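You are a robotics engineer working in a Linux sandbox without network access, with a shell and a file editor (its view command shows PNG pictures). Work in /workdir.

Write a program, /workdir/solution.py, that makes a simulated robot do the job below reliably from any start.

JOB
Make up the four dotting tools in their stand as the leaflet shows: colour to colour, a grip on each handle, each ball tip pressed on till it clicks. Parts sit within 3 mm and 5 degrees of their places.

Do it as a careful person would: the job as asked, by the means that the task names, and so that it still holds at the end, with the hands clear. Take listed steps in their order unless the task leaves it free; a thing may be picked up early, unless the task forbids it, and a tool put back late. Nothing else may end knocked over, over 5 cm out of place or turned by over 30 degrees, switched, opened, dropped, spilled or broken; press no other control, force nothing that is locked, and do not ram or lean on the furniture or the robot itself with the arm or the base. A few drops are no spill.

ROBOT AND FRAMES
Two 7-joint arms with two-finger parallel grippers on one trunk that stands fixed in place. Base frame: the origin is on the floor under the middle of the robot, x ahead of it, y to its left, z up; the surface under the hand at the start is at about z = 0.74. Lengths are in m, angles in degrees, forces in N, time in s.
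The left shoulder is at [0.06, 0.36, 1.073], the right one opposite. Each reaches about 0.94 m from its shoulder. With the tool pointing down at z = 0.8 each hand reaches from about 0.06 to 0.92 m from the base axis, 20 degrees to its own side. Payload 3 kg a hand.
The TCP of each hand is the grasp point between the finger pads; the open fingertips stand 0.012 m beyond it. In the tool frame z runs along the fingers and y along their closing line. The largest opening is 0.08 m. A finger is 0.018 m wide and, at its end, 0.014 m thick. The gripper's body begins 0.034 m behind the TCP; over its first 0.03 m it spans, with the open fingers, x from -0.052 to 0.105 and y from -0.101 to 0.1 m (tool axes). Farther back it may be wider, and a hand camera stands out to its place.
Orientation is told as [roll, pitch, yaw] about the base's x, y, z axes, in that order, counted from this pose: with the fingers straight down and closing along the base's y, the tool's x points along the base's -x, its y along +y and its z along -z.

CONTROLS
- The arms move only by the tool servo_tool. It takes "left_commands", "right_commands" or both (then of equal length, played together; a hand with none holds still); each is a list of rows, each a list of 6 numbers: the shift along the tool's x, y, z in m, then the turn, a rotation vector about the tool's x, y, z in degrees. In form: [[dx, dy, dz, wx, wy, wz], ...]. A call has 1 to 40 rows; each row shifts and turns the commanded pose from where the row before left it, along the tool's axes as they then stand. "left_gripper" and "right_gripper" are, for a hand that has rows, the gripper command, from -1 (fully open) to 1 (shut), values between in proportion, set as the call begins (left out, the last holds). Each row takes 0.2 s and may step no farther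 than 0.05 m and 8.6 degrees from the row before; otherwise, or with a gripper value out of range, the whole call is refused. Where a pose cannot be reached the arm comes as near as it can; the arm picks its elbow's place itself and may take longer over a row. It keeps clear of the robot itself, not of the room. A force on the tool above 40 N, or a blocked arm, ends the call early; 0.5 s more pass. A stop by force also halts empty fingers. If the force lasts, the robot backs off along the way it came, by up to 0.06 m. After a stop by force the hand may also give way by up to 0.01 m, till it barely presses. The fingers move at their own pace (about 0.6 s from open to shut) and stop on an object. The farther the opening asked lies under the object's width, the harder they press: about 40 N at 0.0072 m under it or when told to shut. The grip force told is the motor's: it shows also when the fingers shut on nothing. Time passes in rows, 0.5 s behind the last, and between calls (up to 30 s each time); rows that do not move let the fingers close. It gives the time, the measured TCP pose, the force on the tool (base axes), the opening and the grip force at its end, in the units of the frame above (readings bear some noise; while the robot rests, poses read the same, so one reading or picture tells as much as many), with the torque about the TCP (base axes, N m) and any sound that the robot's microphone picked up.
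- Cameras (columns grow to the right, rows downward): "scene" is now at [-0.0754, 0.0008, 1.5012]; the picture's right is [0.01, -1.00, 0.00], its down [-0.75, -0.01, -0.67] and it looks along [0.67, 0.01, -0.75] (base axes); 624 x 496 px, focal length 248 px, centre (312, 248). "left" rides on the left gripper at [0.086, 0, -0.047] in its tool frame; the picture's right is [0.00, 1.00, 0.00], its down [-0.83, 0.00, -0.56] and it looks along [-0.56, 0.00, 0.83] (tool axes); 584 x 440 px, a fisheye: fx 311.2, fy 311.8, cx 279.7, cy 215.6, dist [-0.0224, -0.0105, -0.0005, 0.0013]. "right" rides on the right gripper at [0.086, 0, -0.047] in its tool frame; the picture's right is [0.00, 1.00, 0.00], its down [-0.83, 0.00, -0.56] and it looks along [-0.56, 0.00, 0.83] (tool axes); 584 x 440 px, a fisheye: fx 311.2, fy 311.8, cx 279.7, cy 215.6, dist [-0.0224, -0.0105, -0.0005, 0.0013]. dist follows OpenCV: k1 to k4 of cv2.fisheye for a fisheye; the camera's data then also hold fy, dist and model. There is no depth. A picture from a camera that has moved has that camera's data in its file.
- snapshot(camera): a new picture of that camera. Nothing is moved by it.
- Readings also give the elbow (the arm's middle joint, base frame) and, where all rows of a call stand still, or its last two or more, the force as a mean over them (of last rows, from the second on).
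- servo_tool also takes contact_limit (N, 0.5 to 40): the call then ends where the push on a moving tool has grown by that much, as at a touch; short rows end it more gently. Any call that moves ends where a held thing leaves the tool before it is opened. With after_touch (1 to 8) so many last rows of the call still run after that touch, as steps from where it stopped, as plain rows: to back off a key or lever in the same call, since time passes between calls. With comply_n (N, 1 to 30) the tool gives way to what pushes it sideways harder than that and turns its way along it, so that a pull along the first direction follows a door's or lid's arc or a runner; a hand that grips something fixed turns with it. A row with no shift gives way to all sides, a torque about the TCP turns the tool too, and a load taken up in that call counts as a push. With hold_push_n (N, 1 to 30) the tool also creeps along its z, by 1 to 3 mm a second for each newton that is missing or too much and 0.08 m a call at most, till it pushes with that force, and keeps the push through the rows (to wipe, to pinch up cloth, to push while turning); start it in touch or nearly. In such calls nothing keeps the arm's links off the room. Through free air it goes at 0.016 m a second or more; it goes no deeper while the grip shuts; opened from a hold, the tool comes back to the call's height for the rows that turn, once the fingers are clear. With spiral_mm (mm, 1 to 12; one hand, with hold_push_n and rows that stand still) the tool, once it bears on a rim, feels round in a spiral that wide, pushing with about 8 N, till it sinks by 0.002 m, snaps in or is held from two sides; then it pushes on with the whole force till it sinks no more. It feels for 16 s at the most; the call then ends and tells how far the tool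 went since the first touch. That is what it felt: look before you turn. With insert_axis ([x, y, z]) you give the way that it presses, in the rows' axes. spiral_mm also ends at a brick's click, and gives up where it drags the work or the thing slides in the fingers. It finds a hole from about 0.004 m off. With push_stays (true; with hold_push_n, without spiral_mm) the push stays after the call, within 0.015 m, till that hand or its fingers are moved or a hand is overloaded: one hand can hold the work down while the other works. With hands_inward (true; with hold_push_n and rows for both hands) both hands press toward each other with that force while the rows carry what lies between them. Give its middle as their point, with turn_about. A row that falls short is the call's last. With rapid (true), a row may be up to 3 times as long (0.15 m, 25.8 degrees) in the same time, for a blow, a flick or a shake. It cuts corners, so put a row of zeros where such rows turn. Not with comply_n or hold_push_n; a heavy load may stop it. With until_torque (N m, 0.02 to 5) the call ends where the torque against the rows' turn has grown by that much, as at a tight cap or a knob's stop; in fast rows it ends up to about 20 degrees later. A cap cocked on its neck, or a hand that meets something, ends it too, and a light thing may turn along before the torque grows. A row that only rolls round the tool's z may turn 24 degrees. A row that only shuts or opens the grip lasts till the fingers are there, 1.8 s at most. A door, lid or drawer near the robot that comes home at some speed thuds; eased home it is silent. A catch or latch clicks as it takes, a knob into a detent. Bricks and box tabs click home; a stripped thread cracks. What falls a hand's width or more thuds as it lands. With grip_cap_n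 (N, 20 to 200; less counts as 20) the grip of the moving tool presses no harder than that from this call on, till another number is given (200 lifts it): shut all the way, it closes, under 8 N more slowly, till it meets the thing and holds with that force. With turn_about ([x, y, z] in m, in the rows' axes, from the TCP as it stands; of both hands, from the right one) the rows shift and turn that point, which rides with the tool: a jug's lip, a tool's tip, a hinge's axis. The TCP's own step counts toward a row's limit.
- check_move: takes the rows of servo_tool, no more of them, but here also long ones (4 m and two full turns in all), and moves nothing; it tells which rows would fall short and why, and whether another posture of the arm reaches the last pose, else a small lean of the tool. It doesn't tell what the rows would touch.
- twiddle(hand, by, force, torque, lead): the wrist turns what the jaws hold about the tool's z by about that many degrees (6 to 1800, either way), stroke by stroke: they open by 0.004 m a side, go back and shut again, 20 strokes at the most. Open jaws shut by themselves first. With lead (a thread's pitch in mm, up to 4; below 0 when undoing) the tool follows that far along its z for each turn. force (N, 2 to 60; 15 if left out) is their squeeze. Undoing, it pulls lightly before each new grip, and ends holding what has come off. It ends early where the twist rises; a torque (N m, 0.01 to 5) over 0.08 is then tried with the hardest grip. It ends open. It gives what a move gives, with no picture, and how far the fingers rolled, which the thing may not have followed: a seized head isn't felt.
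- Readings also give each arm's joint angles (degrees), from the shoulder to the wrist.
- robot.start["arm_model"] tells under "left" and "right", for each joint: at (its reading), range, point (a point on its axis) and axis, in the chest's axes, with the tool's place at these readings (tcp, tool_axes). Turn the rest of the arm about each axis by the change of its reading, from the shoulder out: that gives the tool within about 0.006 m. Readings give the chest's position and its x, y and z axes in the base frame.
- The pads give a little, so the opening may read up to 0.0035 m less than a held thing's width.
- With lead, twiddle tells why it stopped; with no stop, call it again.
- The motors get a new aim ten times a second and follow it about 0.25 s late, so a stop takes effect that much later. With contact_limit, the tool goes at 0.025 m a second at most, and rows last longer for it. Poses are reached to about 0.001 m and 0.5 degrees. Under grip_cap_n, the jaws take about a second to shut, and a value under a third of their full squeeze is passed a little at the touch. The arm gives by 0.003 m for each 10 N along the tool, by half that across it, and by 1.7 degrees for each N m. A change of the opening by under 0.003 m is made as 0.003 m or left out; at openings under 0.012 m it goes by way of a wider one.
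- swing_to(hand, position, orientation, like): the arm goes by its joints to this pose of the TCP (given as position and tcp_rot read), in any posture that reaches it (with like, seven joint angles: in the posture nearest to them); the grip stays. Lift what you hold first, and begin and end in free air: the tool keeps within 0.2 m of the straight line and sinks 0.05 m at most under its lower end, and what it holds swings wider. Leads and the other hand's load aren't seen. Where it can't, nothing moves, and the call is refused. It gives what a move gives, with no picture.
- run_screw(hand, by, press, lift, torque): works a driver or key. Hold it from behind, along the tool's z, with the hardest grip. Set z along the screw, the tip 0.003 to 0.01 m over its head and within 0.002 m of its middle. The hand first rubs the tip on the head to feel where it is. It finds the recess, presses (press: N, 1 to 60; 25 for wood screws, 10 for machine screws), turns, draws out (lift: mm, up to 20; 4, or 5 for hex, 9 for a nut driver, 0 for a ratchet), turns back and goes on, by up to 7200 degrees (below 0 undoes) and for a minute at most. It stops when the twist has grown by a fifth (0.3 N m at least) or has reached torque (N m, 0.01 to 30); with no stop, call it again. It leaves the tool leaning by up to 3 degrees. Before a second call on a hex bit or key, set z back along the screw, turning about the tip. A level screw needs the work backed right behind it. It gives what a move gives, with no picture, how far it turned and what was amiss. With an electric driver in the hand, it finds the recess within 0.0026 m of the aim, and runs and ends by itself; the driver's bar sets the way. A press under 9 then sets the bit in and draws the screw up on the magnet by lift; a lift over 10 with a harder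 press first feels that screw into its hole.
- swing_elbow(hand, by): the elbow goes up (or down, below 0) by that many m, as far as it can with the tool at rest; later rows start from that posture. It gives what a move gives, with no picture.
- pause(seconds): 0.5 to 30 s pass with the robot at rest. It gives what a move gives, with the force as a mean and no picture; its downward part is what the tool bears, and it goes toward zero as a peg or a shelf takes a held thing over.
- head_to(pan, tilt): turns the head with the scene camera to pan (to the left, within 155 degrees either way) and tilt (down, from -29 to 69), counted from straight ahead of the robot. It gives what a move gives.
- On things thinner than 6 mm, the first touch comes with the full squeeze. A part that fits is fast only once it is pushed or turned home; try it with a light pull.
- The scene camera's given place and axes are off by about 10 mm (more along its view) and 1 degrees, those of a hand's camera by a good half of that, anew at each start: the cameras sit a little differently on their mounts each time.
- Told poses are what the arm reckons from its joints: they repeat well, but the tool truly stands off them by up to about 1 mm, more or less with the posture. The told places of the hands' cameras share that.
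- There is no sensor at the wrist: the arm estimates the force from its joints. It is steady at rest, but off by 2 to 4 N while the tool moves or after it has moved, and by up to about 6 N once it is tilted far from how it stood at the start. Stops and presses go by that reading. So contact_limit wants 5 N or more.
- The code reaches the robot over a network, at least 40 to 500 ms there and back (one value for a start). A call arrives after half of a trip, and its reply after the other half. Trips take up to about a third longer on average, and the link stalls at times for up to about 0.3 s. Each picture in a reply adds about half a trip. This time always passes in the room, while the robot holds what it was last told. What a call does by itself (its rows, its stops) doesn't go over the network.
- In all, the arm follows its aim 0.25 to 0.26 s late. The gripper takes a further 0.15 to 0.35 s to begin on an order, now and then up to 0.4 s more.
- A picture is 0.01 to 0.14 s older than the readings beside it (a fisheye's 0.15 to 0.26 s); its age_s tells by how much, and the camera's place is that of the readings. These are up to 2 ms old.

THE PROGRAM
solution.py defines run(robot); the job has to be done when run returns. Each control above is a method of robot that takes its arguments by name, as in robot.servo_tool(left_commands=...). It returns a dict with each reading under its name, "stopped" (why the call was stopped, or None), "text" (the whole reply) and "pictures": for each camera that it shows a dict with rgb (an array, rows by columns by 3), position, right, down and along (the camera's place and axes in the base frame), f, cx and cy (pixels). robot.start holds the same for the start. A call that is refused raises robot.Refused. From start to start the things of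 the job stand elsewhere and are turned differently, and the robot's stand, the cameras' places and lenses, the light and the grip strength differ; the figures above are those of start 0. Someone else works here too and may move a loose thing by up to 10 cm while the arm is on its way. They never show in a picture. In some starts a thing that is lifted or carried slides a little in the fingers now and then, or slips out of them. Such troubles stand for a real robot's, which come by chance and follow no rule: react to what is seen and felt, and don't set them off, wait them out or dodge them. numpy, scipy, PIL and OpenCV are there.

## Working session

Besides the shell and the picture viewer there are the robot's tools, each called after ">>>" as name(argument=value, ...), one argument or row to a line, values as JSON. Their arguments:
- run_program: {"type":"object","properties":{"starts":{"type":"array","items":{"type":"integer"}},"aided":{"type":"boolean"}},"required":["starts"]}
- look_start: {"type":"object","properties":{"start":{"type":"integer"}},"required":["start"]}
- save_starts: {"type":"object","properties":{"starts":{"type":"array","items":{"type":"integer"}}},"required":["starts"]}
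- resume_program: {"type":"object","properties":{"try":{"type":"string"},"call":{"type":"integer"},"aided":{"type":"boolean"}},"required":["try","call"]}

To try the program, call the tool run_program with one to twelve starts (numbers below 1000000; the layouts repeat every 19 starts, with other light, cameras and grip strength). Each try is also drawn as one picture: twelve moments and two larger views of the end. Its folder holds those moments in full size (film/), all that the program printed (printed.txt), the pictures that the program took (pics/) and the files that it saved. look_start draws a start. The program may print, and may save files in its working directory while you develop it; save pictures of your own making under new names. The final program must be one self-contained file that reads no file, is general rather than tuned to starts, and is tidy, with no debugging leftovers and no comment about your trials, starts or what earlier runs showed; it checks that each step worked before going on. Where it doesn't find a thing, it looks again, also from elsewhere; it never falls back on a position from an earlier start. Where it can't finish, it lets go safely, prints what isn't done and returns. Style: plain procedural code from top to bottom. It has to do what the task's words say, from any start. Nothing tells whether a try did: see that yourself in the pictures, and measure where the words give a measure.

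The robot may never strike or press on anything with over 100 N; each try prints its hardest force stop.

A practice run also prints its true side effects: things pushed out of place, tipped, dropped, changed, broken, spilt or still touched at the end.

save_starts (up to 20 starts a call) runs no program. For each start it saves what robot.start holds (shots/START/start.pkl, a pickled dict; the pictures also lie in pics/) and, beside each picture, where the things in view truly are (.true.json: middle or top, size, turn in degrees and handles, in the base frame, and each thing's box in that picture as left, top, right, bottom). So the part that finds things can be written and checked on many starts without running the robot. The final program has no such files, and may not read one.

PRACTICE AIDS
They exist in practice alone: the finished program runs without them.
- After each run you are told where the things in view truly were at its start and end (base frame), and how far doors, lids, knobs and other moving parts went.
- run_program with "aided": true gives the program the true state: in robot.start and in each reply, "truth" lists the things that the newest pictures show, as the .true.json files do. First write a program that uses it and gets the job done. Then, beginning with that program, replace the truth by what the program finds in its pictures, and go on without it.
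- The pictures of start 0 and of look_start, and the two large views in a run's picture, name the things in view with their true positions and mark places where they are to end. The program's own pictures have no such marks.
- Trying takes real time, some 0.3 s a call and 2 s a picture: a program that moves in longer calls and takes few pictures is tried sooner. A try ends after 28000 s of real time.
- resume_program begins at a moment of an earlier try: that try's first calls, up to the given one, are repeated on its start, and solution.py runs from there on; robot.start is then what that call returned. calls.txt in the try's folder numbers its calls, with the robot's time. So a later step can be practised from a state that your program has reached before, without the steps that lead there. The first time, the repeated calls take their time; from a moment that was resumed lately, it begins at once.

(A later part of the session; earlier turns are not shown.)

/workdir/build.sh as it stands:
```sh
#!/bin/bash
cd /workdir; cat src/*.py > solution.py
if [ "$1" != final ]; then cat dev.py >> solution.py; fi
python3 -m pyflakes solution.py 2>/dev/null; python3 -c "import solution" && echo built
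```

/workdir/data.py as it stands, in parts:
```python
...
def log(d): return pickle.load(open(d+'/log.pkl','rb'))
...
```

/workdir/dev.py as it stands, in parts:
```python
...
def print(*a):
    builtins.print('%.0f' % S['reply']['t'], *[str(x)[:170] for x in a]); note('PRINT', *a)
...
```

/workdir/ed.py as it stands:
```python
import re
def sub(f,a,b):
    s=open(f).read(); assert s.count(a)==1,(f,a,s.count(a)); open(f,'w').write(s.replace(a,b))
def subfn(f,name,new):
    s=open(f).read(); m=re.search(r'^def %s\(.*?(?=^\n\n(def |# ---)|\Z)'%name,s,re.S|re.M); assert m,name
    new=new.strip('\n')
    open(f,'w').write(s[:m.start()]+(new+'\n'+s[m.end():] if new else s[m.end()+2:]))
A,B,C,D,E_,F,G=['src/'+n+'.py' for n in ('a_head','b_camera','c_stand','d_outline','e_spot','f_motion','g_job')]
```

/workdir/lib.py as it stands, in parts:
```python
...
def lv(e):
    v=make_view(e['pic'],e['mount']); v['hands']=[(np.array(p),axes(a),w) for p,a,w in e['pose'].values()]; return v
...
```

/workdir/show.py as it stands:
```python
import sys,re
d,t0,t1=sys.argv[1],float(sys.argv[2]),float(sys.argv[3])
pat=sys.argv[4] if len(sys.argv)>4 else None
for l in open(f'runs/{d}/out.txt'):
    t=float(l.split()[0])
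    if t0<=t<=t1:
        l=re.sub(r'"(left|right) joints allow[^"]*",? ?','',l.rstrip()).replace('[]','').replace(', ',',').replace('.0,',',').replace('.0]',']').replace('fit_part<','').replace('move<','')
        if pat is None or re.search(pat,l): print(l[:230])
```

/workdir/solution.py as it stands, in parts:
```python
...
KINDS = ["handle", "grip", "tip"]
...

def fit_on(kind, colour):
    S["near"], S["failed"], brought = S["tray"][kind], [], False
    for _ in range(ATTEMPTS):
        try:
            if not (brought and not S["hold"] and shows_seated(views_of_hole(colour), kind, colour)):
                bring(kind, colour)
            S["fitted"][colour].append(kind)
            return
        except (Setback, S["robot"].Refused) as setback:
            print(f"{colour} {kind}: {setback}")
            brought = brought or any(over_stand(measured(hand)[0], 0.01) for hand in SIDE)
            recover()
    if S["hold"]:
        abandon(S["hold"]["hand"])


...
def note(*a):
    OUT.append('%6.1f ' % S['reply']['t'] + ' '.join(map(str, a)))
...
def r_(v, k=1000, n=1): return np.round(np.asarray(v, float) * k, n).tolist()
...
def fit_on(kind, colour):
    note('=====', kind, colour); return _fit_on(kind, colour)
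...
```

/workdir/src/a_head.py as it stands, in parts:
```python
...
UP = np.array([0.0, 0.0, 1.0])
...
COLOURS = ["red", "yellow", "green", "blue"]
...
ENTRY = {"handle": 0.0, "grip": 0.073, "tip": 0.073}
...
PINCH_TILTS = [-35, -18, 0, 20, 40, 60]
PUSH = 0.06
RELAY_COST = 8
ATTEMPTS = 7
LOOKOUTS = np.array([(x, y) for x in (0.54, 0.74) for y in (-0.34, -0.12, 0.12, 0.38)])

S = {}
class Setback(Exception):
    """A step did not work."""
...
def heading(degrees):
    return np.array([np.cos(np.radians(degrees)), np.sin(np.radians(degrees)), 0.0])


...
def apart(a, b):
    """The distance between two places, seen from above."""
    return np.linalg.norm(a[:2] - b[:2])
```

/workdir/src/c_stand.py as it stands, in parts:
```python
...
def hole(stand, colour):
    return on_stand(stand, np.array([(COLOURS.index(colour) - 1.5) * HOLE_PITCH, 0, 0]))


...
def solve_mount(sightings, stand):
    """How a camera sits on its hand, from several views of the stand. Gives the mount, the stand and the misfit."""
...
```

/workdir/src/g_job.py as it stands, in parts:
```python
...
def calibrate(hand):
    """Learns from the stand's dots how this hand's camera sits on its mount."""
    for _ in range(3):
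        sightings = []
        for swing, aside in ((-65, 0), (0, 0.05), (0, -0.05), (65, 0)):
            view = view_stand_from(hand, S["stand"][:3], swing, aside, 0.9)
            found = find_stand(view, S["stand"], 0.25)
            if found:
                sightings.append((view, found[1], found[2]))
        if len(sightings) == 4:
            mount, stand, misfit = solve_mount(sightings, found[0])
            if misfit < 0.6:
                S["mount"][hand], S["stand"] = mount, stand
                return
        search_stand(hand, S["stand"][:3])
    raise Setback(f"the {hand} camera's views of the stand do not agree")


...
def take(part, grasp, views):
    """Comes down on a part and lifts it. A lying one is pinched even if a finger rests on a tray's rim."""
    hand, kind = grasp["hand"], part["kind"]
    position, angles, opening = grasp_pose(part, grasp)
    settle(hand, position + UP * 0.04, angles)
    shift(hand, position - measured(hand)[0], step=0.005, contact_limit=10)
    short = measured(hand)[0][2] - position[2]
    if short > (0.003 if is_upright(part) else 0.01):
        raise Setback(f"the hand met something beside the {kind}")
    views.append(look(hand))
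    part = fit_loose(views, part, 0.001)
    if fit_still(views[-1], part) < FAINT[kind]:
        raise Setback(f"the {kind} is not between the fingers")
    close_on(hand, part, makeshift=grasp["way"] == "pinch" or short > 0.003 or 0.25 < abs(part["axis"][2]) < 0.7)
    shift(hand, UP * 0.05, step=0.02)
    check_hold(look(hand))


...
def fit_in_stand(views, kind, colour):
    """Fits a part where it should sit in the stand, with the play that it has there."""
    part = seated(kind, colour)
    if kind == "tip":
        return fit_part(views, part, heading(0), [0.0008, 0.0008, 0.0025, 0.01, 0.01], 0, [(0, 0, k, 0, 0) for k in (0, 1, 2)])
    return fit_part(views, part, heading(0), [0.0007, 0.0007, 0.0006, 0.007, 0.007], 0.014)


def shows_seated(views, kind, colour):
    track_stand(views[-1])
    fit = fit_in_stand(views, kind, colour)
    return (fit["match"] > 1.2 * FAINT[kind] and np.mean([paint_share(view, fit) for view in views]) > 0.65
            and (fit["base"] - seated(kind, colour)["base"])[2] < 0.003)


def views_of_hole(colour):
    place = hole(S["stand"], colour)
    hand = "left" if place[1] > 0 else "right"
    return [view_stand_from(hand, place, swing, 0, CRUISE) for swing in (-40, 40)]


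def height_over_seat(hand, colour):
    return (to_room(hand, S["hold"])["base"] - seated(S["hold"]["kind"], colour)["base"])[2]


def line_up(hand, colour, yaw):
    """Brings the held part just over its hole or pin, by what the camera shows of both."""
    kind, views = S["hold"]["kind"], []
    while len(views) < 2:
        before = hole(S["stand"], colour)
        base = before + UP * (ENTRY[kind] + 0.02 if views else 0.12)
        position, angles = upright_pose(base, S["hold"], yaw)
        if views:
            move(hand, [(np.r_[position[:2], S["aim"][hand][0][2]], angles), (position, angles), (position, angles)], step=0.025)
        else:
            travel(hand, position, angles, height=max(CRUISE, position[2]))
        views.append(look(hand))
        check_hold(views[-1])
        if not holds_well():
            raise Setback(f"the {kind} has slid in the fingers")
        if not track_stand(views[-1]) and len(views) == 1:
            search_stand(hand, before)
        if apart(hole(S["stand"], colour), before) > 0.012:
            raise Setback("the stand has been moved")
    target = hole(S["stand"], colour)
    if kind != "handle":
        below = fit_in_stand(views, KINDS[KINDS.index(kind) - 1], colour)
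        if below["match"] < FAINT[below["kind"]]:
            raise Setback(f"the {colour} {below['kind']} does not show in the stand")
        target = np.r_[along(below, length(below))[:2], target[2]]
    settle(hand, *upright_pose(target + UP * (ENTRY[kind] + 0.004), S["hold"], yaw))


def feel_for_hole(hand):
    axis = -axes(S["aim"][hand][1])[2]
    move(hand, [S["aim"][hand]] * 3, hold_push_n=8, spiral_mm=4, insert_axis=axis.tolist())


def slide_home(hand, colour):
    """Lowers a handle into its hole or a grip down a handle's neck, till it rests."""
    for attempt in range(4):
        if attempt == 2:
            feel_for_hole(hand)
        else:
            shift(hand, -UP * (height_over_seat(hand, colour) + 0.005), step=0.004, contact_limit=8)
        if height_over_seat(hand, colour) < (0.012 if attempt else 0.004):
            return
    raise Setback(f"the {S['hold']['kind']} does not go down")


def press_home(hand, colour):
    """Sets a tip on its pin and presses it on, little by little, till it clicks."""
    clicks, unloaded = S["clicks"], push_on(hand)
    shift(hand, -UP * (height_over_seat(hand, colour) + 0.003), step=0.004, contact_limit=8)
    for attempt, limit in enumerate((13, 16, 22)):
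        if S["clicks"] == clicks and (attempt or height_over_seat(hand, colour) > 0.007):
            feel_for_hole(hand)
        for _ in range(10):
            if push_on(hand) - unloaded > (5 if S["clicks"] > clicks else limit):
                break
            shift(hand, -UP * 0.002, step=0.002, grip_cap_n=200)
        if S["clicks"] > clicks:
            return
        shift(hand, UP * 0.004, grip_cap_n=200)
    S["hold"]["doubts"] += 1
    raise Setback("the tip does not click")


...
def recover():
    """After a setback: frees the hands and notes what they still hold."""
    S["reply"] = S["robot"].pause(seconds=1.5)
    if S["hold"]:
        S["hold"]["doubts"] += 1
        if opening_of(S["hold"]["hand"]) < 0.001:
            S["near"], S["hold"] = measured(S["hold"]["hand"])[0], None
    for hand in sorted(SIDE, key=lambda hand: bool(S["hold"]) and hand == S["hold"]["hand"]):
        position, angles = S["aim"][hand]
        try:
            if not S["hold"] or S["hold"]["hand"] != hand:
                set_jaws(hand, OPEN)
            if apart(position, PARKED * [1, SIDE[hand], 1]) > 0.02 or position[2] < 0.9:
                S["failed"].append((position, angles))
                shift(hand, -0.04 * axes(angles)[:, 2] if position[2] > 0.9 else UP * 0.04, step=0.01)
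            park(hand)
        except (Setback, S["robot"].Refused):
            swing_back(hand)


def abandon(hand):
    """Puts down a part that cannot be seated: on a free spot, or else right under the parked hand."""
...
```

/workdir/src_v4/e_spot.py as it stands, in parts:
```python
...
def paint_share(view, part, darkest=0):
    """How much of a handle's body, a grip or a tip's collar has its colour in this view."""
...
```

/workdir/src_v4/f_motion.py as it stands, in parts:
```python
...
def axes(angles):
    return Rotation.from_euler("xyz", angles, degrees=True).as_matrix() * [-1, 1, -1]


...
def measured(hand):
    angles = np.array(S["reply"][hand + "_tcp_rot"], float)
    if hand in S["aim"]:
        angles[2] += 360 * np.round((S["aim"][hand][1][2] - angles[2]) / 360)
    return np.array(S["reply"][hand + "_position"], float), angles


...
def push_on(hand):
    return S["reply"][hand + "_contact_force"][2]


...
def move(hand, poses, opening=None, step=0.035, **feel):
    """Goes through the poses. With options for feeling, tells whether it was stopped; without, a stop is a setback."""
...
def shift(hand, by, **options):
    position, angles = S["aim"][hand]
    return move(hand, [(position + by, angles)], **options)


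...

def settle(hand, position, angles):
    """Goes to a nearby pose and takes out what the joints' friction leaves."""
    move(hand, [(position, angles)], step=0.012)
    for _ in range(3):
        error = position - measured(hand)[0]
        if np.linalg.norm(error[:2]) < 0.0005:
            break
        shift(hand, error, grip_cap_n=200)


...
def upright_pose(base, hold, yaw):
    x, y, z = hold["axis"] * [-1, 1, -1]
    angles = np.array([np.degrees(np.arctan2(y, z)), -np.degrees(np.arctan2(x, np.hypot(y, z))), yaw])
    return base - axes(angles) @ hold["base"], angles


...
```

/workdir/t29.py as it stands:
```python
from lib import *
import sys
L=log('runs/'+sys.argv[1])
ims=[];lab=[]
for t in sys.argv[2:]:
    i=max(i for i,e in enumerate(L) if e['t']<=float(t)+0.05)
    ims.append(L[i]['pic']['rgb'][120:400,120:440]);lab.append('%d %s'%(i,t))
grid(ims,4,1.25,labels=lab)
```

```bash
cd /workdir; cat > e5.py <<'E'
from ed import *
subfn(F,'settle','''
def settle(hand, position, angles):
    """Comes down to a nearby pose in short steps, which take out what the joints' friction leaves."""
    move(hand, [(position + UP * 0.009, angles)], step=0.012)
    for height in (0.006, 0.003, 0):
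        shift(hand, (position + UP * height - measured(hand)[0]) * [0.6, 0.6, 1], grip_cap_n=200)
''')
sub(G,'''    settle(hand, position + UP * 0.04, angles)
    shift(hand, position - measured(hand)[0], step=0.005, contact_limit=10)
''','''    settle(hand, position + UP * 0.035, angles)
    shift(hand, position - measured(hand)[0], step=0.005, contact_limit=10)
''')
sub(G,'''    settle(hand, position + UP * 0.04, angles)
    if shift''','''    settle(hand, position + UP * 0.035, angles)
    if shift''')
sub(G,'''    """Brings the held part just over its hole or pin, by what the camera shows of both."""''','''    """Brings the held part near, and gives the pose that has it just over its hole or pin, by what the camera shows of both."""''')
sub(G,'''    settle(hand, *upright_pose(target + UP * (ENTRY[kind] + 0.004), S["hold"], yaw))
''','''    return upright_pose(target + UP * (ENTRY[kind] + 0.004), S["hold"], yaw)
''')
subfn(G,'feel_for_hole','')
subfn(G,'slide_home','''
def slide_home(hand, colour, position, angles):
    """Lowers a handle into its hole or a grip down a handle's neck, till it rests. On a rim it feels round for the way in."""
    settle(hand, position, angles)
    for attempt in range(4):
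        if attempt == 2:
            move(hand, [S["aim"][hand]] * 3, hold_push_n=8, spiral_mm=4, insert_axis=(-axes(angles)[2]).tolist())
        else:
            shift(hand, -UP * (height_over_seat(hand, colour) + 0.005), step=0.004, contact_limit=8)
        if height_over_seat(hand, colour) < (0.012 if attempt else 0.004):
            return
    raise Setback(f"the {S['hold']['kind']} does not go down")
''')
subfn(G,'press_home','''
def press_home(hand, colour, position, angles):
    """Presses a tip onto its pin till it clicks. If it only bears on the pin's end, it is lifted and tried a little aside."""
    clicks, blocked = S["clicks"], np.inf
    for radius, angle in TAPS:
        settle(hand, position + radius * heading(angle), angles)
        unloaded = push_on(hand)
        shift(hand, -UP * (height_over_seat(hand, colour) + 0.003), step=0.004, contact_limit=8)
        if height_over_seat(hand, colour) < blocked - 0.0015:
            blocked = height_over_seat(hand, colour)
            for _ in range(8):
                if push_on(hand) - unloaded < (5 if S["clicks"] > clicks else CLICK_FORCE):
                    shift(hand, -UP * 0.002, step=0.002, grip_cap_n=200)
        if S["clicks"] > clicks:
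            return
        if height_over_seat(hand, colour) < -0.002:
            break
    S["hold"]["doubts"] += 1
    raise Setback("the tip does not click")
''')
sub(G,'''    line_up(hand, colour, yaw)
    if kind == "tip":
        press_home(hand, colour)
    else:
        slide_home(hand, colour)
''','''    position, angles = line_up(hand, colour, yaw)
    if kind == "tip":
        press_home(hand, colour, position, angles)
    else:
        slide_home(hand, colour, position, angles)
''')
sub(A,'''PUSH = 0.06
''','''PUSH = 0.06
CLICK_FORCE = 14
TAPS = [(0, 0)] + [(radius, angle + first) for radius, first in ((0.0017, 0), (0.003, 30)) for angle in (180, 300, 60, 240, 0, 120)]
''')
sub(G,'''        if len(sightings) == 4:
            mount, stand, misfit = solve_mount(sightings, found[0])
            if misfit < 0.6:
                S["mount"][hand], S["stand"] = mount, stand
                return
''','''                stand = found[0]
        if sightings:
            mount, stand, misfit = solve_mount(sightings, stand)
            if misfit < 0.6:
                S["mount"][hand], S["stand"] = mount, stand
                if len(sightings) == 4:
                    return
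''')
sub(G,'''    if S["hold"]:
        abandon(S["hold"]["hand"])
''','''    if S["hold"]:
        abandon(S["hold"]["hand"])
    while S["fitted"][colour] and not shows_seated(views_of_hole(colour), S["fitted"][colour][-1], colour):
        S["fitted"][colour].pop()
''')
E
python3 e5.py; sed -n '/^def calibrate/,/^def sightings/p' src/g_job.py; python3 - <<'E'
# would the end check wrongly strike off a lower part? try it on logged views of holes
from lib import *
n=0
for d in sorted(glob.glob('runs/02[01]*')+glob.glob('runs/01[378]*')):
    L=log(d)
    for i,e in enumerate(L[:-1]):
        if 'views_of_hole' in e['tag'] and 'views_of_hole' in L[i+1]['tag'] and 'views_of_hole' not in L[i-1]['tag']:
            S.update(stand=e['stand'],fitted=e['fitted']);V=[lv(e),lv(L[i+1])];p=np.array(e['pose'][e['hand']][0])
            c=min(COLOURS,key=lambda c:apart(hole(S['stand'],c),p))
            if e['fitted'][c]:
                k=e['fitted'][c][-1];r=shows_seated(V,k,c);f=fit_in_stand(V,k,c);n+=1
                if not r: print(d,e['t'],c,k,'%.2f'%f['match'],[round(paint_share(v,f),2) for v in V])
print(n)
E
```

```text
def calibrate(hand):
    """Learns from the stand's dots how this hand's camera sits on its mount."""
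    for _ in range(3):
        sightings = []
        for swing, aside in ((-65, 0), (0, 0.05), (0, -0.05), (65, 0)):
            view = view_stand_from(hand, S["stand"][:3], swing, aside, 0.9)
            found = find_stand(view, S["stand"], 0.25)
            if found:
                sightings.append((view, found[1], found[2]))
                stand = found[0]
        if sightings:
            mount, stand, misfit = solve_mount(sightings, stand)
            if misfit < 0.6:
                S["mount"][hand], S["stand"] = mount, stand
                if len(sightings) == 4:
                    return
        search_stand(hand, S["stand"][:3])
    raise Setback(f"the {hand} camera's views of the stand do not agree")


def sightings_of(kind, colour):
runs/020_start16 737.2 blue handle 0.28 [np.float32(0.86), np.float32(0.86)]
42
```

```bash
cd /workdir; cat > e6.py <<'E'
from ed import *
sub(G,'''    while S["fitted"][colour] and not shows_seated(views_of_hole(colour), S["fitted"][colour][-1], colour):
        S["fitted"][colour].pop()
''','')
sub(G,'''                    fit_on(kind, colour)
''','''                    fit_on(kind, colour)
        for colour, fitted in S["fitted"].items():
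            while 0 < len(fitted) < len(KINDS) and not shows_seated(views_of_hole(colour), fitted[-1], colour):
                fitted.pop()
''')
E
python3 e6.py; cat > exp_cap.py <<'E'


# ---- experiment: cap the time
def lookouts(*a, _f=lookouts):
    for r in _f(*a):
        if S['reply']['t'] > 1500: raise SystemError('cap')
        yield r
def run(robot, _f=run):
    try: _f(robot)
    except SystemError: print('CAPPED')
E
cat > exp_off.py <<'E'


# ---- experiment: aim tips aside on purpose
def press_home(hand, colour, position, angles, _f=press_home):
    rng = np.random.default_rng(int(position[0] * 1e6))
    off = dict(red=0, blue=0.0016, green=0.0022, yellow=0.0028)[colour] * heading(rng.uniform(0, 360))
    note('OFFSET', r_(off), 'aim', r_(position))
    return _f(hand, colour, position + off, angles)
E
./build.sh; cat exp_off.py exp_cap.py >> solution.py; python3 -c "import ast;ast.parse(open('solution.py').read())"
```

```text
built
```

>>> run_program(
  starts=[199,203,208,192,197,205],
)

```text
start 199: the program ran to its end; ended at 838 s after 540 calls; force stops 0; side effects: none; picture: runs/022_start199/film.png
truly, at the start (base frame, m): tool stand middle [0.725, 0.05, 0.759], turned 176.0 degrees; red tool handle middle [0.645, 0.358, 0.758], turned 121.0 degrees; grey finger grip middle [0.632, -0.18, 0.76], turned -112.0 degrees; yellow tool handle middle [0.723, 0.23, 0.758], turned 121.0 degrees; grey finger grip middle [0.613, -0.226, 0.76], turned -112.0 degrees; green tool handle middle [0.697, 0.273, 0.758], turned 121.0 degrees; grey finger grip middle [0.594, -0.273, 0.76], turned -112.0 degrees; blue tool handle middle [0.671, 0.315, 0.758], turned 121.0 degrees; grey finger grip middle [0.575, -0.319, 0.76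], turned -112.0 degrees; red ball tip middle [0.659, -0.299, 0.763], turned 68.0 degrees; yellow ball tip middle [0.678, -0.253, 0.764], turned 68.0 degrees; green ball tip middle [0.697, -0.207, 0.766], turned 68.0 degrees; blue ball tip middle [0.64, -0.346, 0.768], turned 68.0 degrees; tip tray middle [0.636, -0.263, 0.745], turned -112.0 degrees; handle tray middle [0.688, 0.296, 0.749], turned -59.0 degrees
truly, at the end (base frame, m): tool stand middle [0.725, 0.05, 0.759], turned 176.0 degrees; red tool handle middle [0.814, 0.038, 0.8], turned -170.0 degrees; grey finger grip middle [0.635, 0.051, 0.827], turned -95.0 degrees; yellow tool handle middle [0.755, 0.042, 0.8], turned -175.0 degrees; grey finger grip middle [0.755, 0.042, 0.827], turned 59.0 degrees; green tool handle middle [0.695, 0.046, 0.8], turned 22.0 degrees; grey finger grip middle [0.815, 0.038, 0.827], turned -130.0 degrees; blue tool handle middle [0.635, 0.051, 0.8], turned 27.0 degrees; grey finger grip middle [0.695, 0.047, 0.827], turned -85.0 degrees; red ball tip middle [0.814, 0.038, 0.86], turned -113.0 degrees; yellow ball tip middle [0.755, 0.042, 0.861], turned -130.0 degrees; green ball tip middle [0.695, 0.046, 0.863], turned 85.0 degrees; blue ball tip middle [0.635, 0.051, 0.865], turned 104.0 degrees; yellow fabric paint middle [0.61, 0.5, 0.779], turned -60.0 degrees; pink fabric paint middle [0.61, 0.565, 0.779], turned -75.0 degrees; fabric paint caddy middle [0.525, 0.57, 0.753], turned -90.0 degrees
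367 red grip: the grip is no longer where it was seen
838 All four tools are made up.

start 203: the program ran to its end; ended at 845 s after 613 calls; force stops 0; side effects: none; picture: runs/022_start203/film.png
truly, at the start (base frame, m): tool stand middle [0.787, -0.025, 0.759], turned 105.0 degrees; red tool handle middle [0.579, 0.322, 0.758], turned 112.0 degrees; grey finger grip middle [0.633, -0.225, 0.76], turned -103.0 degrees; yellow tool handle middle [0.635, 0.183, 0.758], turned 112.0 degrees; grey finger grip middle [0.622, -0.274, 0.76], turned -103.0 degrees; green tool handle middle [0.617, 0.229, 0.758], turned 112.0 degrees; grey finger grip middle [0.611, -0.323, 0.76], turned -103.0 degrees; blue tool handle middle [0.598, 0.275, 0.758], turned 112.0 degrees; grey finger grip middle [0.6, -0.372, 0.76], turned -103.0 degrees; red ball tip middle [0.679, -0.338, 0.763], turned 77.0 degrees; yellow ball tip middle [0.69, -0.29, 0.764], turned 77.0 degrees; green ball tip middle [0.701, -0.241, 0.766], turned 77.0 degrees; blue ball tip middle [0.669, -0.387, 0.768], turned 77.0 degrees; handle tray middle [0.611, 0.253, 0.749], turned -68.0 degrees; tip tray middle [0.651, -0.306, 0.745], turned -103.0 degrees
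truly, at the end (base frame, m): tool stand middle [0.787, -0.025, 0.759], turned 105.0 degrees; red tool handle middle [0.804, -0.113, 0.8], turned 149.0 degrees; grey finger grip middle [0.773, 0.003, 0.827], turned 47.0 degrees; yellow tool handle middle [0.789, -0.055, 0.8], turned 147.0 degrees; grey finger grip middle [0.758, 0.06, 0.827], turned 30.0 degrees; green tool handle middle [0.773, 0.002, 0.8], turned -177.0 degrees; grey finger grip middle [0.789, -0.056, 0.827], turned 109.0 degrees; blue tool handle middle [0.758, 0.061, 0.8], turned 176.0 degrees; grey finger grip middle [0.804, -0.113, 0.827], turned 53.0 degrees; red ball tip middle [0.804, -0.113, 0.86], turned 69.0 degrees; yellow ball tip middle [0.789, -0.055, 0.861], turned -155.0 degrees; green ball tip middle [0.773, 0.002, 0.863], turned -150.0 degrees; blue ball tip middle [0.758, 0.06, 0.865], turned -55.0 degrees; yellow fabric paint middle [0.61, 0.5, 0.779], turned -60.0 degrees; pink fabric paint middle [0.61, 0.565, 0.779], turned -75.0 degrees; tip tray middle [0.651, -0.306, 0.745], turned -103.0 degrees
69 blue handle: the left hand was stopped: stopped in row 17 (left hand): the held thing left the tool; the commanded pose is now the measured one
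320 red handle: the fingers missed the handle
845 All four tools are made up.

start 208: the program ran to its end; ended at 659 s after 494 calls; force stops 0; side effects: none; picture: runs/022_start208/film.png
truly, at the start (base frame, m): tool stand middle [0.752, 0.019, 0.759], turned -27.0 degrees; red tool handle middle [0.79, 0.369, 0.758], turned 98.0 degrees; grey finger grip middle [0.63, -0.214, 0.76], turned -60.0 degrees; yellow tool handle middle [0.81, 0.22, 0.758], turned 98.0 degrees; grey finger grip middle [0.655, -0.257, 0.76], turned -60.0 degrees; green tool handle middle [0.803, 0.269, 0.758], turned 98.0 degrees; grey finger grip middle [0.679, -0.3, 0.76], turned -60.0 degrees; blue tool handle middle [0.797, 0.319, 0.758], turned 98.0 degrees; grey finger grip middle [0.704, -0.344, 0.76], turned -60.0 degrees; red ball tip middle [0.74, -0.266, 0.763], turned 120.0 degrees; yellow ball tip middle [0.715, -0.222, 0.764], turned 120.0 degrees; green ball tip middle [0.691, -0.179, 0.766], turned 120.0 degrees; blue ball tip middle [0.765, -0.309, 0.768], turned 120.0 degrees; tip tray middle [0.697, -0.261, 0.745], turned -60.0 degrees
truly, at the end (base frame, m): tool stand middle [0.752, 0.019, 0.759], turned -27.0 degrees; red tool handle middle [0.675, 0.065, 0.8], turned 26.0 degrees; grey finger grip middle [0.675, 0.064, 0.827], turned -43.0 degrees; yellow tool handle middle [0.728, 0.037, 0.8], turned 18.0 degrees; grey finger grip middle [0.782, 0.011, 0.827], turned 178.0 degrees; green tool handle middle [0.782, 0.01, 0.8], turned 168.0 degrees; grey finger grip middle [0.835, -0.016, 0.827], turned 149.0 degrees; blue tool handle middle [0.835, -0.017, 0.8], turned -178.0 degrees; grey finger grip middle [0.729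, 0.038, 0.827], turned -36.0 degrees; red ball tip middle [0.675, 0.064, 0.86], turned 150.0 degrees; yellow ball tip middle [0.729, 0.037, 0.861], turned 156.0 degrees; green ball tip middle [0.781, 0.011, 0.863], turned -133.0 degrees; blue ball tip middle [0.834, -0.017, 0.865], turned 23.0 degrees; yellow fabric paint middle [0.66, 0.5, 0.779], turned -60.0 degrees; fabric paint caddy middle [0.575, 0.57, 0.753], turned -90.0 degrees; pink fabric paint middle [0.66, 0.565, 0.779], turned -75.0 degrees
659 All four tools are made up.

start 192: the program ran to its end; ended at 628 s after 513 calls; force stops 0; side effects: none; picture: runs/022_start192/film.png
truly, at the start (base frame, m): tool stand middle [0.598, -0.055, 0.759], turned -155.0 degrees; red tool handle middle [0.529, 0.303, 0.758], turned 84.0 degrees; grey finger grip middle [0.493, -0.232, 0.76], turned -79.0 degrees; yellow tool handle middle [0.513, 0.154, 0.758], turned 84.0 degrees; grey finger grip middle [0.502, -0.282, 0.76], turned -79.0 degrees; green tool handle middle [0.518, 0.204, 0.758], turned 84.0 degrees; grey finger grip middle [0.512, -0.331, 0.76], turned -79.0 degrees; blue tool handle middle [0.524, 0.253, 0.758], turned 84.0 degrees; grey finger grip middle [0.521, -0.38, 0.76], turned -79.0 degrees; red ball tip middle [0.58, -0.318, 0.763], turned 101.0 degrees; yellow ball tip middle [0.571, -0.268, 0.764], turned 101.0 degrees; green ball tip middle [0.562, -0.219, 0.766], turned 101.0 degrees; blue ball tip middle [0.59, -0.367, 0.768], turned 101.0 degrees; handle tray middle [0.525, 0.227, 0.749], turned -96.0 degrees; tip tray middle [0.541, -0.3, 0.745], turned -79.0 degrees
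truly, at the end (base frame, m): tool stand middle [0.598, -0.055, 0.759], turned -155.0 degrees; red tool handle middle [0.682, -0.023, 0.8], turned 25.0 degrees; grey finger grip middle [0.573, -0.073, 0.827], turned -67.0 degrees; yellow tool handle middle [0.627, -0.048, 0.8], turned 23.0 degrees; grey finger grip middle [0.682, -0.023, 0.827], turned -103.0 degrees; green tool handle middle [0.573, -0.073, 0.8], turned 21.0 degrees; grey finger grip middle [0.628, -0.048, 0.827], turned -22.0 degrees; blue tool handle middle [0.519, -0.098, 0.8], turned 23.0 degrees; grey finger grip middle [0.519, -0.098, 0.827], turned -20.0 degrees; red ball tip middle [0.682, -0.023, 0.86], turned 168.0 degrees; yellow ball tip middle [0.627, -0.048, 0.861], turned 160.0 degrees; green ball tip middle [0.572, -0.074, 0.863], turned 113.0 degrees; blue ball tip middle [0.519, -0.099, 0.865], turned 131.0 degrees; yellow fabric paint middle [0.51, 0.5, 0.779], turned -60.0 degrees; tip tray middle [0.541, -0.3, 0.745], turned -79.0 degrees; pink fabric paint middle [0.51, 0.565, 0.779], turned -75.0 degrees
407 blue grip: the grip is not between the fingers
628 All four tools are made up.

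start 197: the program ran to its end; ended at 636 s after 510 calls; force stops 0; side effects: none; picture: runs/022_start197/film.png
truly, at the start (base frame, m): tool stand middle [0.744, -0.034, 0.759], turned 128.0 degrees; red tool handle middle [0.604, 0.296, 0.758], turned 96.0 degrees; grey finger grip middle [0.644, -0.277, 0.76], turned -95.0 degrees; yellow tool handle middle [0.619, 0.147, 0.758], turned 96.0 degrees; grey finger grip middle [0.64, -0.327, 0.76], turned -95.0 degrees; green tool handle middle [0.614, 0.197, 0.758], turned 96.0 degrees; grey finger grip middle [0.636, -0.377, 0.76], turned -95.0 degrees; blue tool handle middle [0.609, 0.247, 0.758], turned 96.0 degrees; grey finger grip middle [0.632, -0.427, 0.76], turned -95.0 degrees; red ball tip middle [0.706, -0.383, 0.763], turned 85.0 degrees; yellow ball tip middle [0.71, -0.333, 0.764], turned 85.0 degrees; green ball tip middle [0.714, -0.283, 0.766], turned 85.0 degrees; blue ball tip middle [0.702, -0.433, 0.768], turned 85.0 degrees; handle tray middle [0.616, 0.222, 0.749], turned -84.0 degrees; tip tray middle [0.673, -0.355, 0.745], turned -95.0 degrees; yellow fabric paint middle [0.61, 0.45, 0.779], turned -60.0 degrees
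truly, at the end (base frame, m): tool stand middle [0.744, -0.034, 0.759], turned 128.0 degrees; red tool handle middle [0.795, -0.109, 0.8], turned 11.0 degrees; grey finger grip middle [0.795, -0.109, 0.827], turned -118.0 degrees; yellow tool handle middle [0.758, -0.061, 0.8], turned 1.0 degrees; grey finger grip middle [0.758, -0.062, 0.827], turned -122.0 degrees; green tool handle middle [0.721, -0.014, 0.8], turned 6.0 degrees; grey finger grip middle [0.721, -0.014, 0.827], turned -124.0 degrees; blue tool handle middle [0.684, 0.033, 0.8], turned 5.0 degrees; grey finger grip middle [0.684, 0.033, 0.827], turned -25.0 degrees; red ball tip middle [0.795, -0.109, 0.86], turned 73.0 degrees; yellow ball tip middle [0.758, -0.061, 0.861], turned 56.0 degrees; green ball tip middle [0.72, -0.015, 0.863], turned 86.0 degrees; blue ball tip middle [0.684, 0.033, 0.865], turned 156.0 degrees; yellow fabric paint middle [0.61, 0.45, 0.779], turned -60.0 degrees; pink fabric paint middle [0.61, 0.515, 0.779], turned -75.0 degrees; fabric paint caddy middle [0.525, 0.52, 0.753], turned -90.0 degrees
636 All four tools are made up.

start 205: the program ran to its end; ended at 1335 s after 825 calls; force stops 0; side effects: none; picture: runs/022_start205/film.png
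truly, at the start (base frame, m): tool stand middle [0.701, 0.056, 0.759], turned 22.0 degrees; red tool handle middle [0.628, 0.372, 0.758], turned 77.0 degrees; grey finger grip middle [0.6, -0.178, 0.76], turned -68.0 degrees; yellow tool handle middle [0.594, 0.226, 0.758], turned 77.0 degrees; grey finger grip middle [0.618, -0.224, 0.76], turned -68.0 degrees; green tool handle middle [0.606, 0.275, 0.758], turned 77.0 degrees; grey finger grip middle [0.636, -0.271, 0.76], turned -68.0 degrees; blue tool handle middle [0.617, 0.324, 0.758], turned 77.0 degrees; grey finger grip middle [0.655, -0.317, 0.76], turned -68.0 degrees; red ball tip middle [0.701, -0.245, 0.763], turned 112.0 degrees; yellow ball tip middle [0.683, -0.199, 0.764], turned 112.0 degrees; green ball tip middle [0.665, -0.152, 0.766], turned 112.0 degrees; blue ball tip middle [0.72, -0.292, 0.768], turned 112.0 degrees; handle tray middle [0.616, 0.298, 0.749], turned -103.0 degrees; tip tray middle [0.66, -0.235, 0.745], turned -68.0 degrees; yellow fabric paint middle [0.61, 0.5, 0.779], turned -60.0 degrees
truly, at the end (base frame, m): tool stand middle [0.701, 0.056, 0.759], turned 22.0 degrees; red tool handle middle [0.615, 0.028, 0.8], turned 27.0 degrees; grey finger grip middle [0.615, 0.028, 0.827], turned -48.0 degrees; yellow tool handle middle [0.671, 0.05, 0.8], turned 31.0 degrees; grey finger grip middle [0.671, 0.05, 0.827], turned -93.0 degrees; green tool handle middle [0.727, 0.073, 0.8], turned -175.0 degrees; grey finger grip middle [0.782, 0.095, 0.827], turned -38.0 degrees; blue tool handle middle [0.783, 0.095, 0.8], turned -162.0 degrees; grey finger grip middle [0.727, 0.073, 0.827], turned 117.0 degrees; red ball tip middle [0.615, 0.028, 0.86], turned 136.0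 degrees; yellow ball tip middle [0.671, 0.05, 0.861], turned -144.0 degrees; green ball tip middle [0.727, 0.073, 0.863], turned -121.0 degrees; blue ball tip middle [0.783, 0.095, 0.865], turned -8.0 degrees; yellow fabric paint middle [0.61, 0.5, 0.779], turned -60.0 degrees; handle tray middle [0.617, 0.302, 0.749], turned -103.0 degrees; pink fabric paint middle [0.61, 0.565, 0.779], turned -75.0 degrees
545 red grip: the grip is no longer where it was seen
908 yellow tip: the tip does not click
1165 yellow tip: the tip does not click
1334 All four tools are made up.
```

```bash
cd /workdir; cat > t44.py <<'E'
import re,glob,sys,numpy as np
P=lambda l:np.array(eval(re.search(r'servo \w (\[[^\]]*\])',l).group(1)))
for f in sorted(glob.glob('runs/%s*/out.txt'%sys.argv[1])):
    L=open(f).read().split('\n');out=None
    for i,l in enumerate(L):
        if 'OFFSET' in l:
            if out: print(out)
            off,aim=[np.array(eval(x)) for x in re.findall(r'\[[^\]]*\]',l)];out='%s %s off%s:'%(f[9:-8],l.split()[0],off[:2])
        if 'servo' in l and 'shift<press_home' in l and 'HEIGHT' in L[i-1] and 'settle' in L[i-2]:
            out+=' (%.1f,%.1f h%s)'%(*(P(l)-aim)[:2],L[i+1].split()[-1])
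        if 'heard: snap' in l: out+=' SNAP'
    print(out)
E
python3 t44.py 022; python3 show.py 022_start205 770 800 '===|PRINT|CHOOSE|CHECK_HOLD|FIT|press_home' | sed -E 's/j\[[^]]*\]//' | cut -c1-170 | head -30; python3 show.py 022_start205 900 1335 '===|PRINT|CHOOSE|CHECK_HOLD' | cut -c1-150
```

```text
start192 480.6 off[-0.  0.]: (0.6,0.4 h4.3) SNAP
start192 523.2 off[2.8 0.4]: (3.3,1.2 h5.4) SNAP
start192 562.9 off[1.9 1.1]: (2.3,1.7 h4.8) SNAP
start192 605.1 off[-0.9  1.3]: (-0.9,1.6 h4.8) SNAP
start197 470.2 off[-0. -0.]: (0.6,-0.3 h4.3) SNAP
start197 512.0 off[-1.2 -2.5]: (-0.3,-1.6 h8.7) SNAP
start197 552.7 off[-1.9 -1.2]: (-0.9,-1.0 h9.5) (-2.8,-0.8 h7.4) SNAP
start197 609.7 off[ 0.3 -1.6]: (0.1,-0.7 h7.7) SNAP
start199 608.3 off[-0.  0.]: (0.6,-0.1 h2.8) SNAP
start199 660.9 off[-2.5  1.2]: (-1.3,1.1 h8.5) SNAP
start199 712.4 off[-2.2  0.4]: (-1.3,0.8 h9.0) (-3.5,0.6 h8.9) (-0.3,-0.7 h5.2) SNAP
start199 810.3 off[1.  1.3]: (2.0,2.4 h5.1) SNAP
start203 642.2 off[ 1.6 -0.1]: (1.7,0.5 h9.0) (0.1,0.0 h5.1) SNAP
start203 705.9 off[-0.9  2. ]: (-0.1,2.7 h2.8) SNAP
start203 762.0 off[-2.8 -0.3]: (-1.9,-0.2 h3.0) SNAP
start203 820.4 off[ 0. -0.]: (1.3,0.5 h5.9) SNAP
start205 675.3 off[-0.7 -1.4]: (-0.3,-0.7 h3.5) SNAP
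start205 735.4 off[-1.9  1.1]: (-1.2,2.3 h8.9) (-3.4,1.8 h8.9) (-0.2,0.1 h5.0) SNAP
start205 808.3 off[2.4 1.4]: (3.1,1.9 h8.6) (0.6,1.6 h3.6) (4.1,0.4 h3.4) (3.4,3.9 h3.6) (2.1,0.6 h3.4) (4.9,2.4 h3.5) (1.8,2.8 h3.6) (-0.1,0.6 h3.4) (5.2,0.6 h3.5) (3.5,4.8 h7.1) (2.8,-1.0 h8.0) (5.0,3.5 h6.9) (0.9,2.9 h7.4)
start205 1063.7 off[-1.   2.6]: (-0.3,2.3 h8.9) (-1.6,2.2 h6.7) (0.3,0.0 h4.9) (0.8,3.3 h6.9) (-1.5,1.0 h6.1) (1.6,2.8 h7.5) (-1.7,4.3 h6.8) (-2.4,1.3 h6.5) (2.4,0.9 h4.8) (-1.2,5.2 h7.0) (-0.2,-0.6 h5.0) (2.3,3.7 h7.8) (-2.8,4.1 h6.6)
start205 1247.7 off[-2.4  1.4]: (-1.5,1.3 h8.9) SNAP
start205 1304.5 off[-0. -0.]: (0.4,0.1 h4.3) SNAP
start208 504.2 off[ 0.7 -1.4]: (1.0,-1.2 h4.5) SNAP
start208 551.5 off[-0.2 -2.2]: (-0.1,-2.0 h5.0) SNAP
start208 593.9 off[-1.6  2.3]: (-0.6,2.2 h4.9) SNAP
start208 634.0 off[-0. -0.]: (0.9,0.1 h5.6) SNAP
 772.0 FIT_STAND [698.2,61.6,778.5] 21.71 n=56
 772.0 FIT fit_in_stand<shows_seated<g n1 tip green base[726.3,73,842.7] axis[-0.1,0,57.3] m=0.55 s=0.4 d[0.2,0.2,0.1]
 772.0 ===== tip yellow
 782.5 CHOOSE_GRASP (0.2,'right top 0.0 -12.0 0.0','tip yellow base[682.7,-199.1,746.4] axis[-0,0,57.3] m=0.42 s=0.5')
 796.6 FIT fit_loose<take<pick_up n3 tip yellow base[682.4,-198.7,744.5] axis[-0,0.2,57.3] m=0.50 s=0.6 d[-0.4,0.2,0.7]
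 796.6 FIT fit_still<take<pick_up n1 tip yellow base[682.5,-198.6,744.5] axis[-0,0.2,57.3] m=0.61 s=0.3 d[0.1,0.1,0]
 907.7 PRINT yellow tip: the tip does not click
 924.7 CHECK_HOLD tip yellow base[3.2,0.9,12] axis[-6.9,-0,-56.9] m=0.60 s=1.3 slid -1.7
1031.7 CHOOSE_GRASP (0,'left top 0.0 -24.0 0.0','tip yellow base[558.8,142.3,742.5] axis[0,-0,57.3] m=0.32 s=1.1')
1056.6 CHECK_HOLD tip yellow base[-1.1,1,13.2] axis[-0.1,-0,-57.3] m=0.64 s=1.0 slid -0.5
1061.2 CHECK_HOLD tip yellow base[-1,1.4,14.1] axis[-0.2,-0,-57.3] m=0.62 s=0.7 slid 0.3
1063.7 CHECK_HOLD tip yellow base[-0.8,1.4,13.1] axis[-0.2,-0,-57.3] m=0.70 s=1.6 slid -0.6
1164.7 PRINT yellow tip: the tip does not click
1181.2 CHECK_HOLD tip yellow base[-4.6,1.5,12.9] axis[10.9,-0,-56.3] m=0.48 s=2.0 slid -0.2
1218.7 CHOOSE_GRASP (0.1,'left top 0.0 -24.0 0.0','tip yellow base[555,140,743.5] axis[-0,-0,57.3] m=0.36 s=1.2')
1240.6 CHECK_HOLD tip yellow base[0.5,0.9,12.7] axis[0.2,0,-57.3] m=0.53 s=1.0 slid -0.8
1245.2 CHECK_HOLD tip yellow base[0.6,1.2,12.9] axis[0.2,0,-57.3] m=0.55 s=0.8 slid -0.6
1247.7 CHECK_HOLD tip yellow base[0.5,1.3,12.8] axis[0.2,-0,-57.3] m=0.55 s=0.4 slid -0.7
1268.0 ===== tip red
1278.0 CHOOSE_GRASP (0,'right top 0.0 12.0 0.0','tip red base[700.6,-245.6,747.1] axis[-0,-0,57.3] m=0.44 s=0.2')
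1296.6 CHECK_HOLD tip red base[0.8,1,12.9] axis[0,-0,-57.3] m=0.68 s=1.8 slid -0.6
1302.0 CHECK_HOLD tip red base[0.8,1.5,12.8] axis[0,0,-57.3] m=0.58 s=0.5 slid -0.7
1304.5 CHECK_HOLD tip red base[0.9,1.8,12.8] axis[-0,0,-57.3] m=0.59 s=0.4 slid -0.6
1334.5 PRINT All four tools are made up.
```

```bash
cd /workdir; python3 show.py 022_start203 295 350 '===|PRINT|CHOOSE|close_on' | sed -E 's/j\[[^]]*\]//' | cut -c1-170; python3 show.py 022_start203 40 120 '===|PRINT|CHOOSE|close_on|CHECK' | sed -E 's/j\[[^]]*\]//' | cut -c1-170; grep -h "CHOOSE_GRASP.*\(side\|pinch\).*handle" runs/02[12]*/out.txt | awk '{print $5,$8}' | tr -d "'," | sort | uniq -c; python3 t29.py 021_start203 54 57.3 86.6 ; grep -B1 -A0 "FIT fit_part<fit_still<take" runs/02[12]*/out.txt | grep "fit_still" | grep " grip " | sed -E 's/.* m=([0-9.]*).*/\1/' | sort -n | head -12 | tr '\n' ' '
```

```text
 304.6 CHOOSE_GRASP (2.4,'left side 0.0 21.99 -0.12','handle red base[533.3,302.2,756.4] axis[53.1,21.5,-0.4] m=0.77 s=0.5')
 318.2   servo l [550.9,309.5,762.1] [-0.2,0.2,21.8]  F[2.3,0.8,1.6] w21.8 set_jaws<close_on<take 
 319.8   servo l [550.9,309.4,762.1] [-0.2,0.3,21.8]  F[2.4,0.8,1.6] w29.8 set_jaws<close_on<take 
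 319.8 PRINT red handle: the fingers missed the handle
 332.2 CHOOSE_GRASP (9.5,'left pinch 0.0 21.81 0.58','handle red base[533.8,301.7,757.9] axis[53.2,21.3,-0.1] m=0.77 s=0.7')
 349.1   servo l [572.6,317.8,762.2] [0,-0.2,21.8]  F[1.2,0.6,3] w11.6 set_jaws<close_on<take 
  46.9 CHOOSE_GRASP (4.1,'left side 0.0 21.96 0.0','handle blue base[552.3,255.7,756.5] axis[53.1,21.4,0.1] m=0.73 s=0.7')
  61.8   servo l [581.4,267.6,761.7] [0,0,21.9]  F[2.5,1.2,1] w11.6 set_jaws<close_on<take 
  62.9 CHECK_HOLD handle blue base[31.5,-0.1,2.8] axis[-57.3,-0,0.3] m=0.77 s=0.9 slid -0.2
  68.7 PRINT blue handle: the left hand was stopped: stopped in row 17 (left hand): the held thing left the tool; the commanded pose is now the measured one
  84.5 CHOOSE_GRASP (2.4,'left side 0.0 -90.45 0.0','handle blue base[621.8,49.5,747.3] axis[-0.5,-57.3,0.4] m=0.61 s=0.1')
 106.5   servo l [620.3,15.4,753.5] [0,0,-90.9]  F[0.2,1.9,0.7] w12.0 set_jaws<close_on<take 
 107.7 CHECK_HOLD handle blue base[31.7,0.9,8.4] axis[-57.3,-0.2,-0.3] m=0.70 s=1.1 slid 0.5
 111.7 CHECK_HOLD handle blue base[31.7,0.8,8.4] axis[-57.3,-0.1,-0.3] m=0.47 s=0.3 slid 0.5
      2 pinch 0.58
      1 side -0.08
      1 side -0.12
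     69 side 0.0
      1 side 0.16
0.23 0.29 0.37 0.42 0.42 0.43 0.43 0.44 0.45 0.45 0.47 0.47 
```

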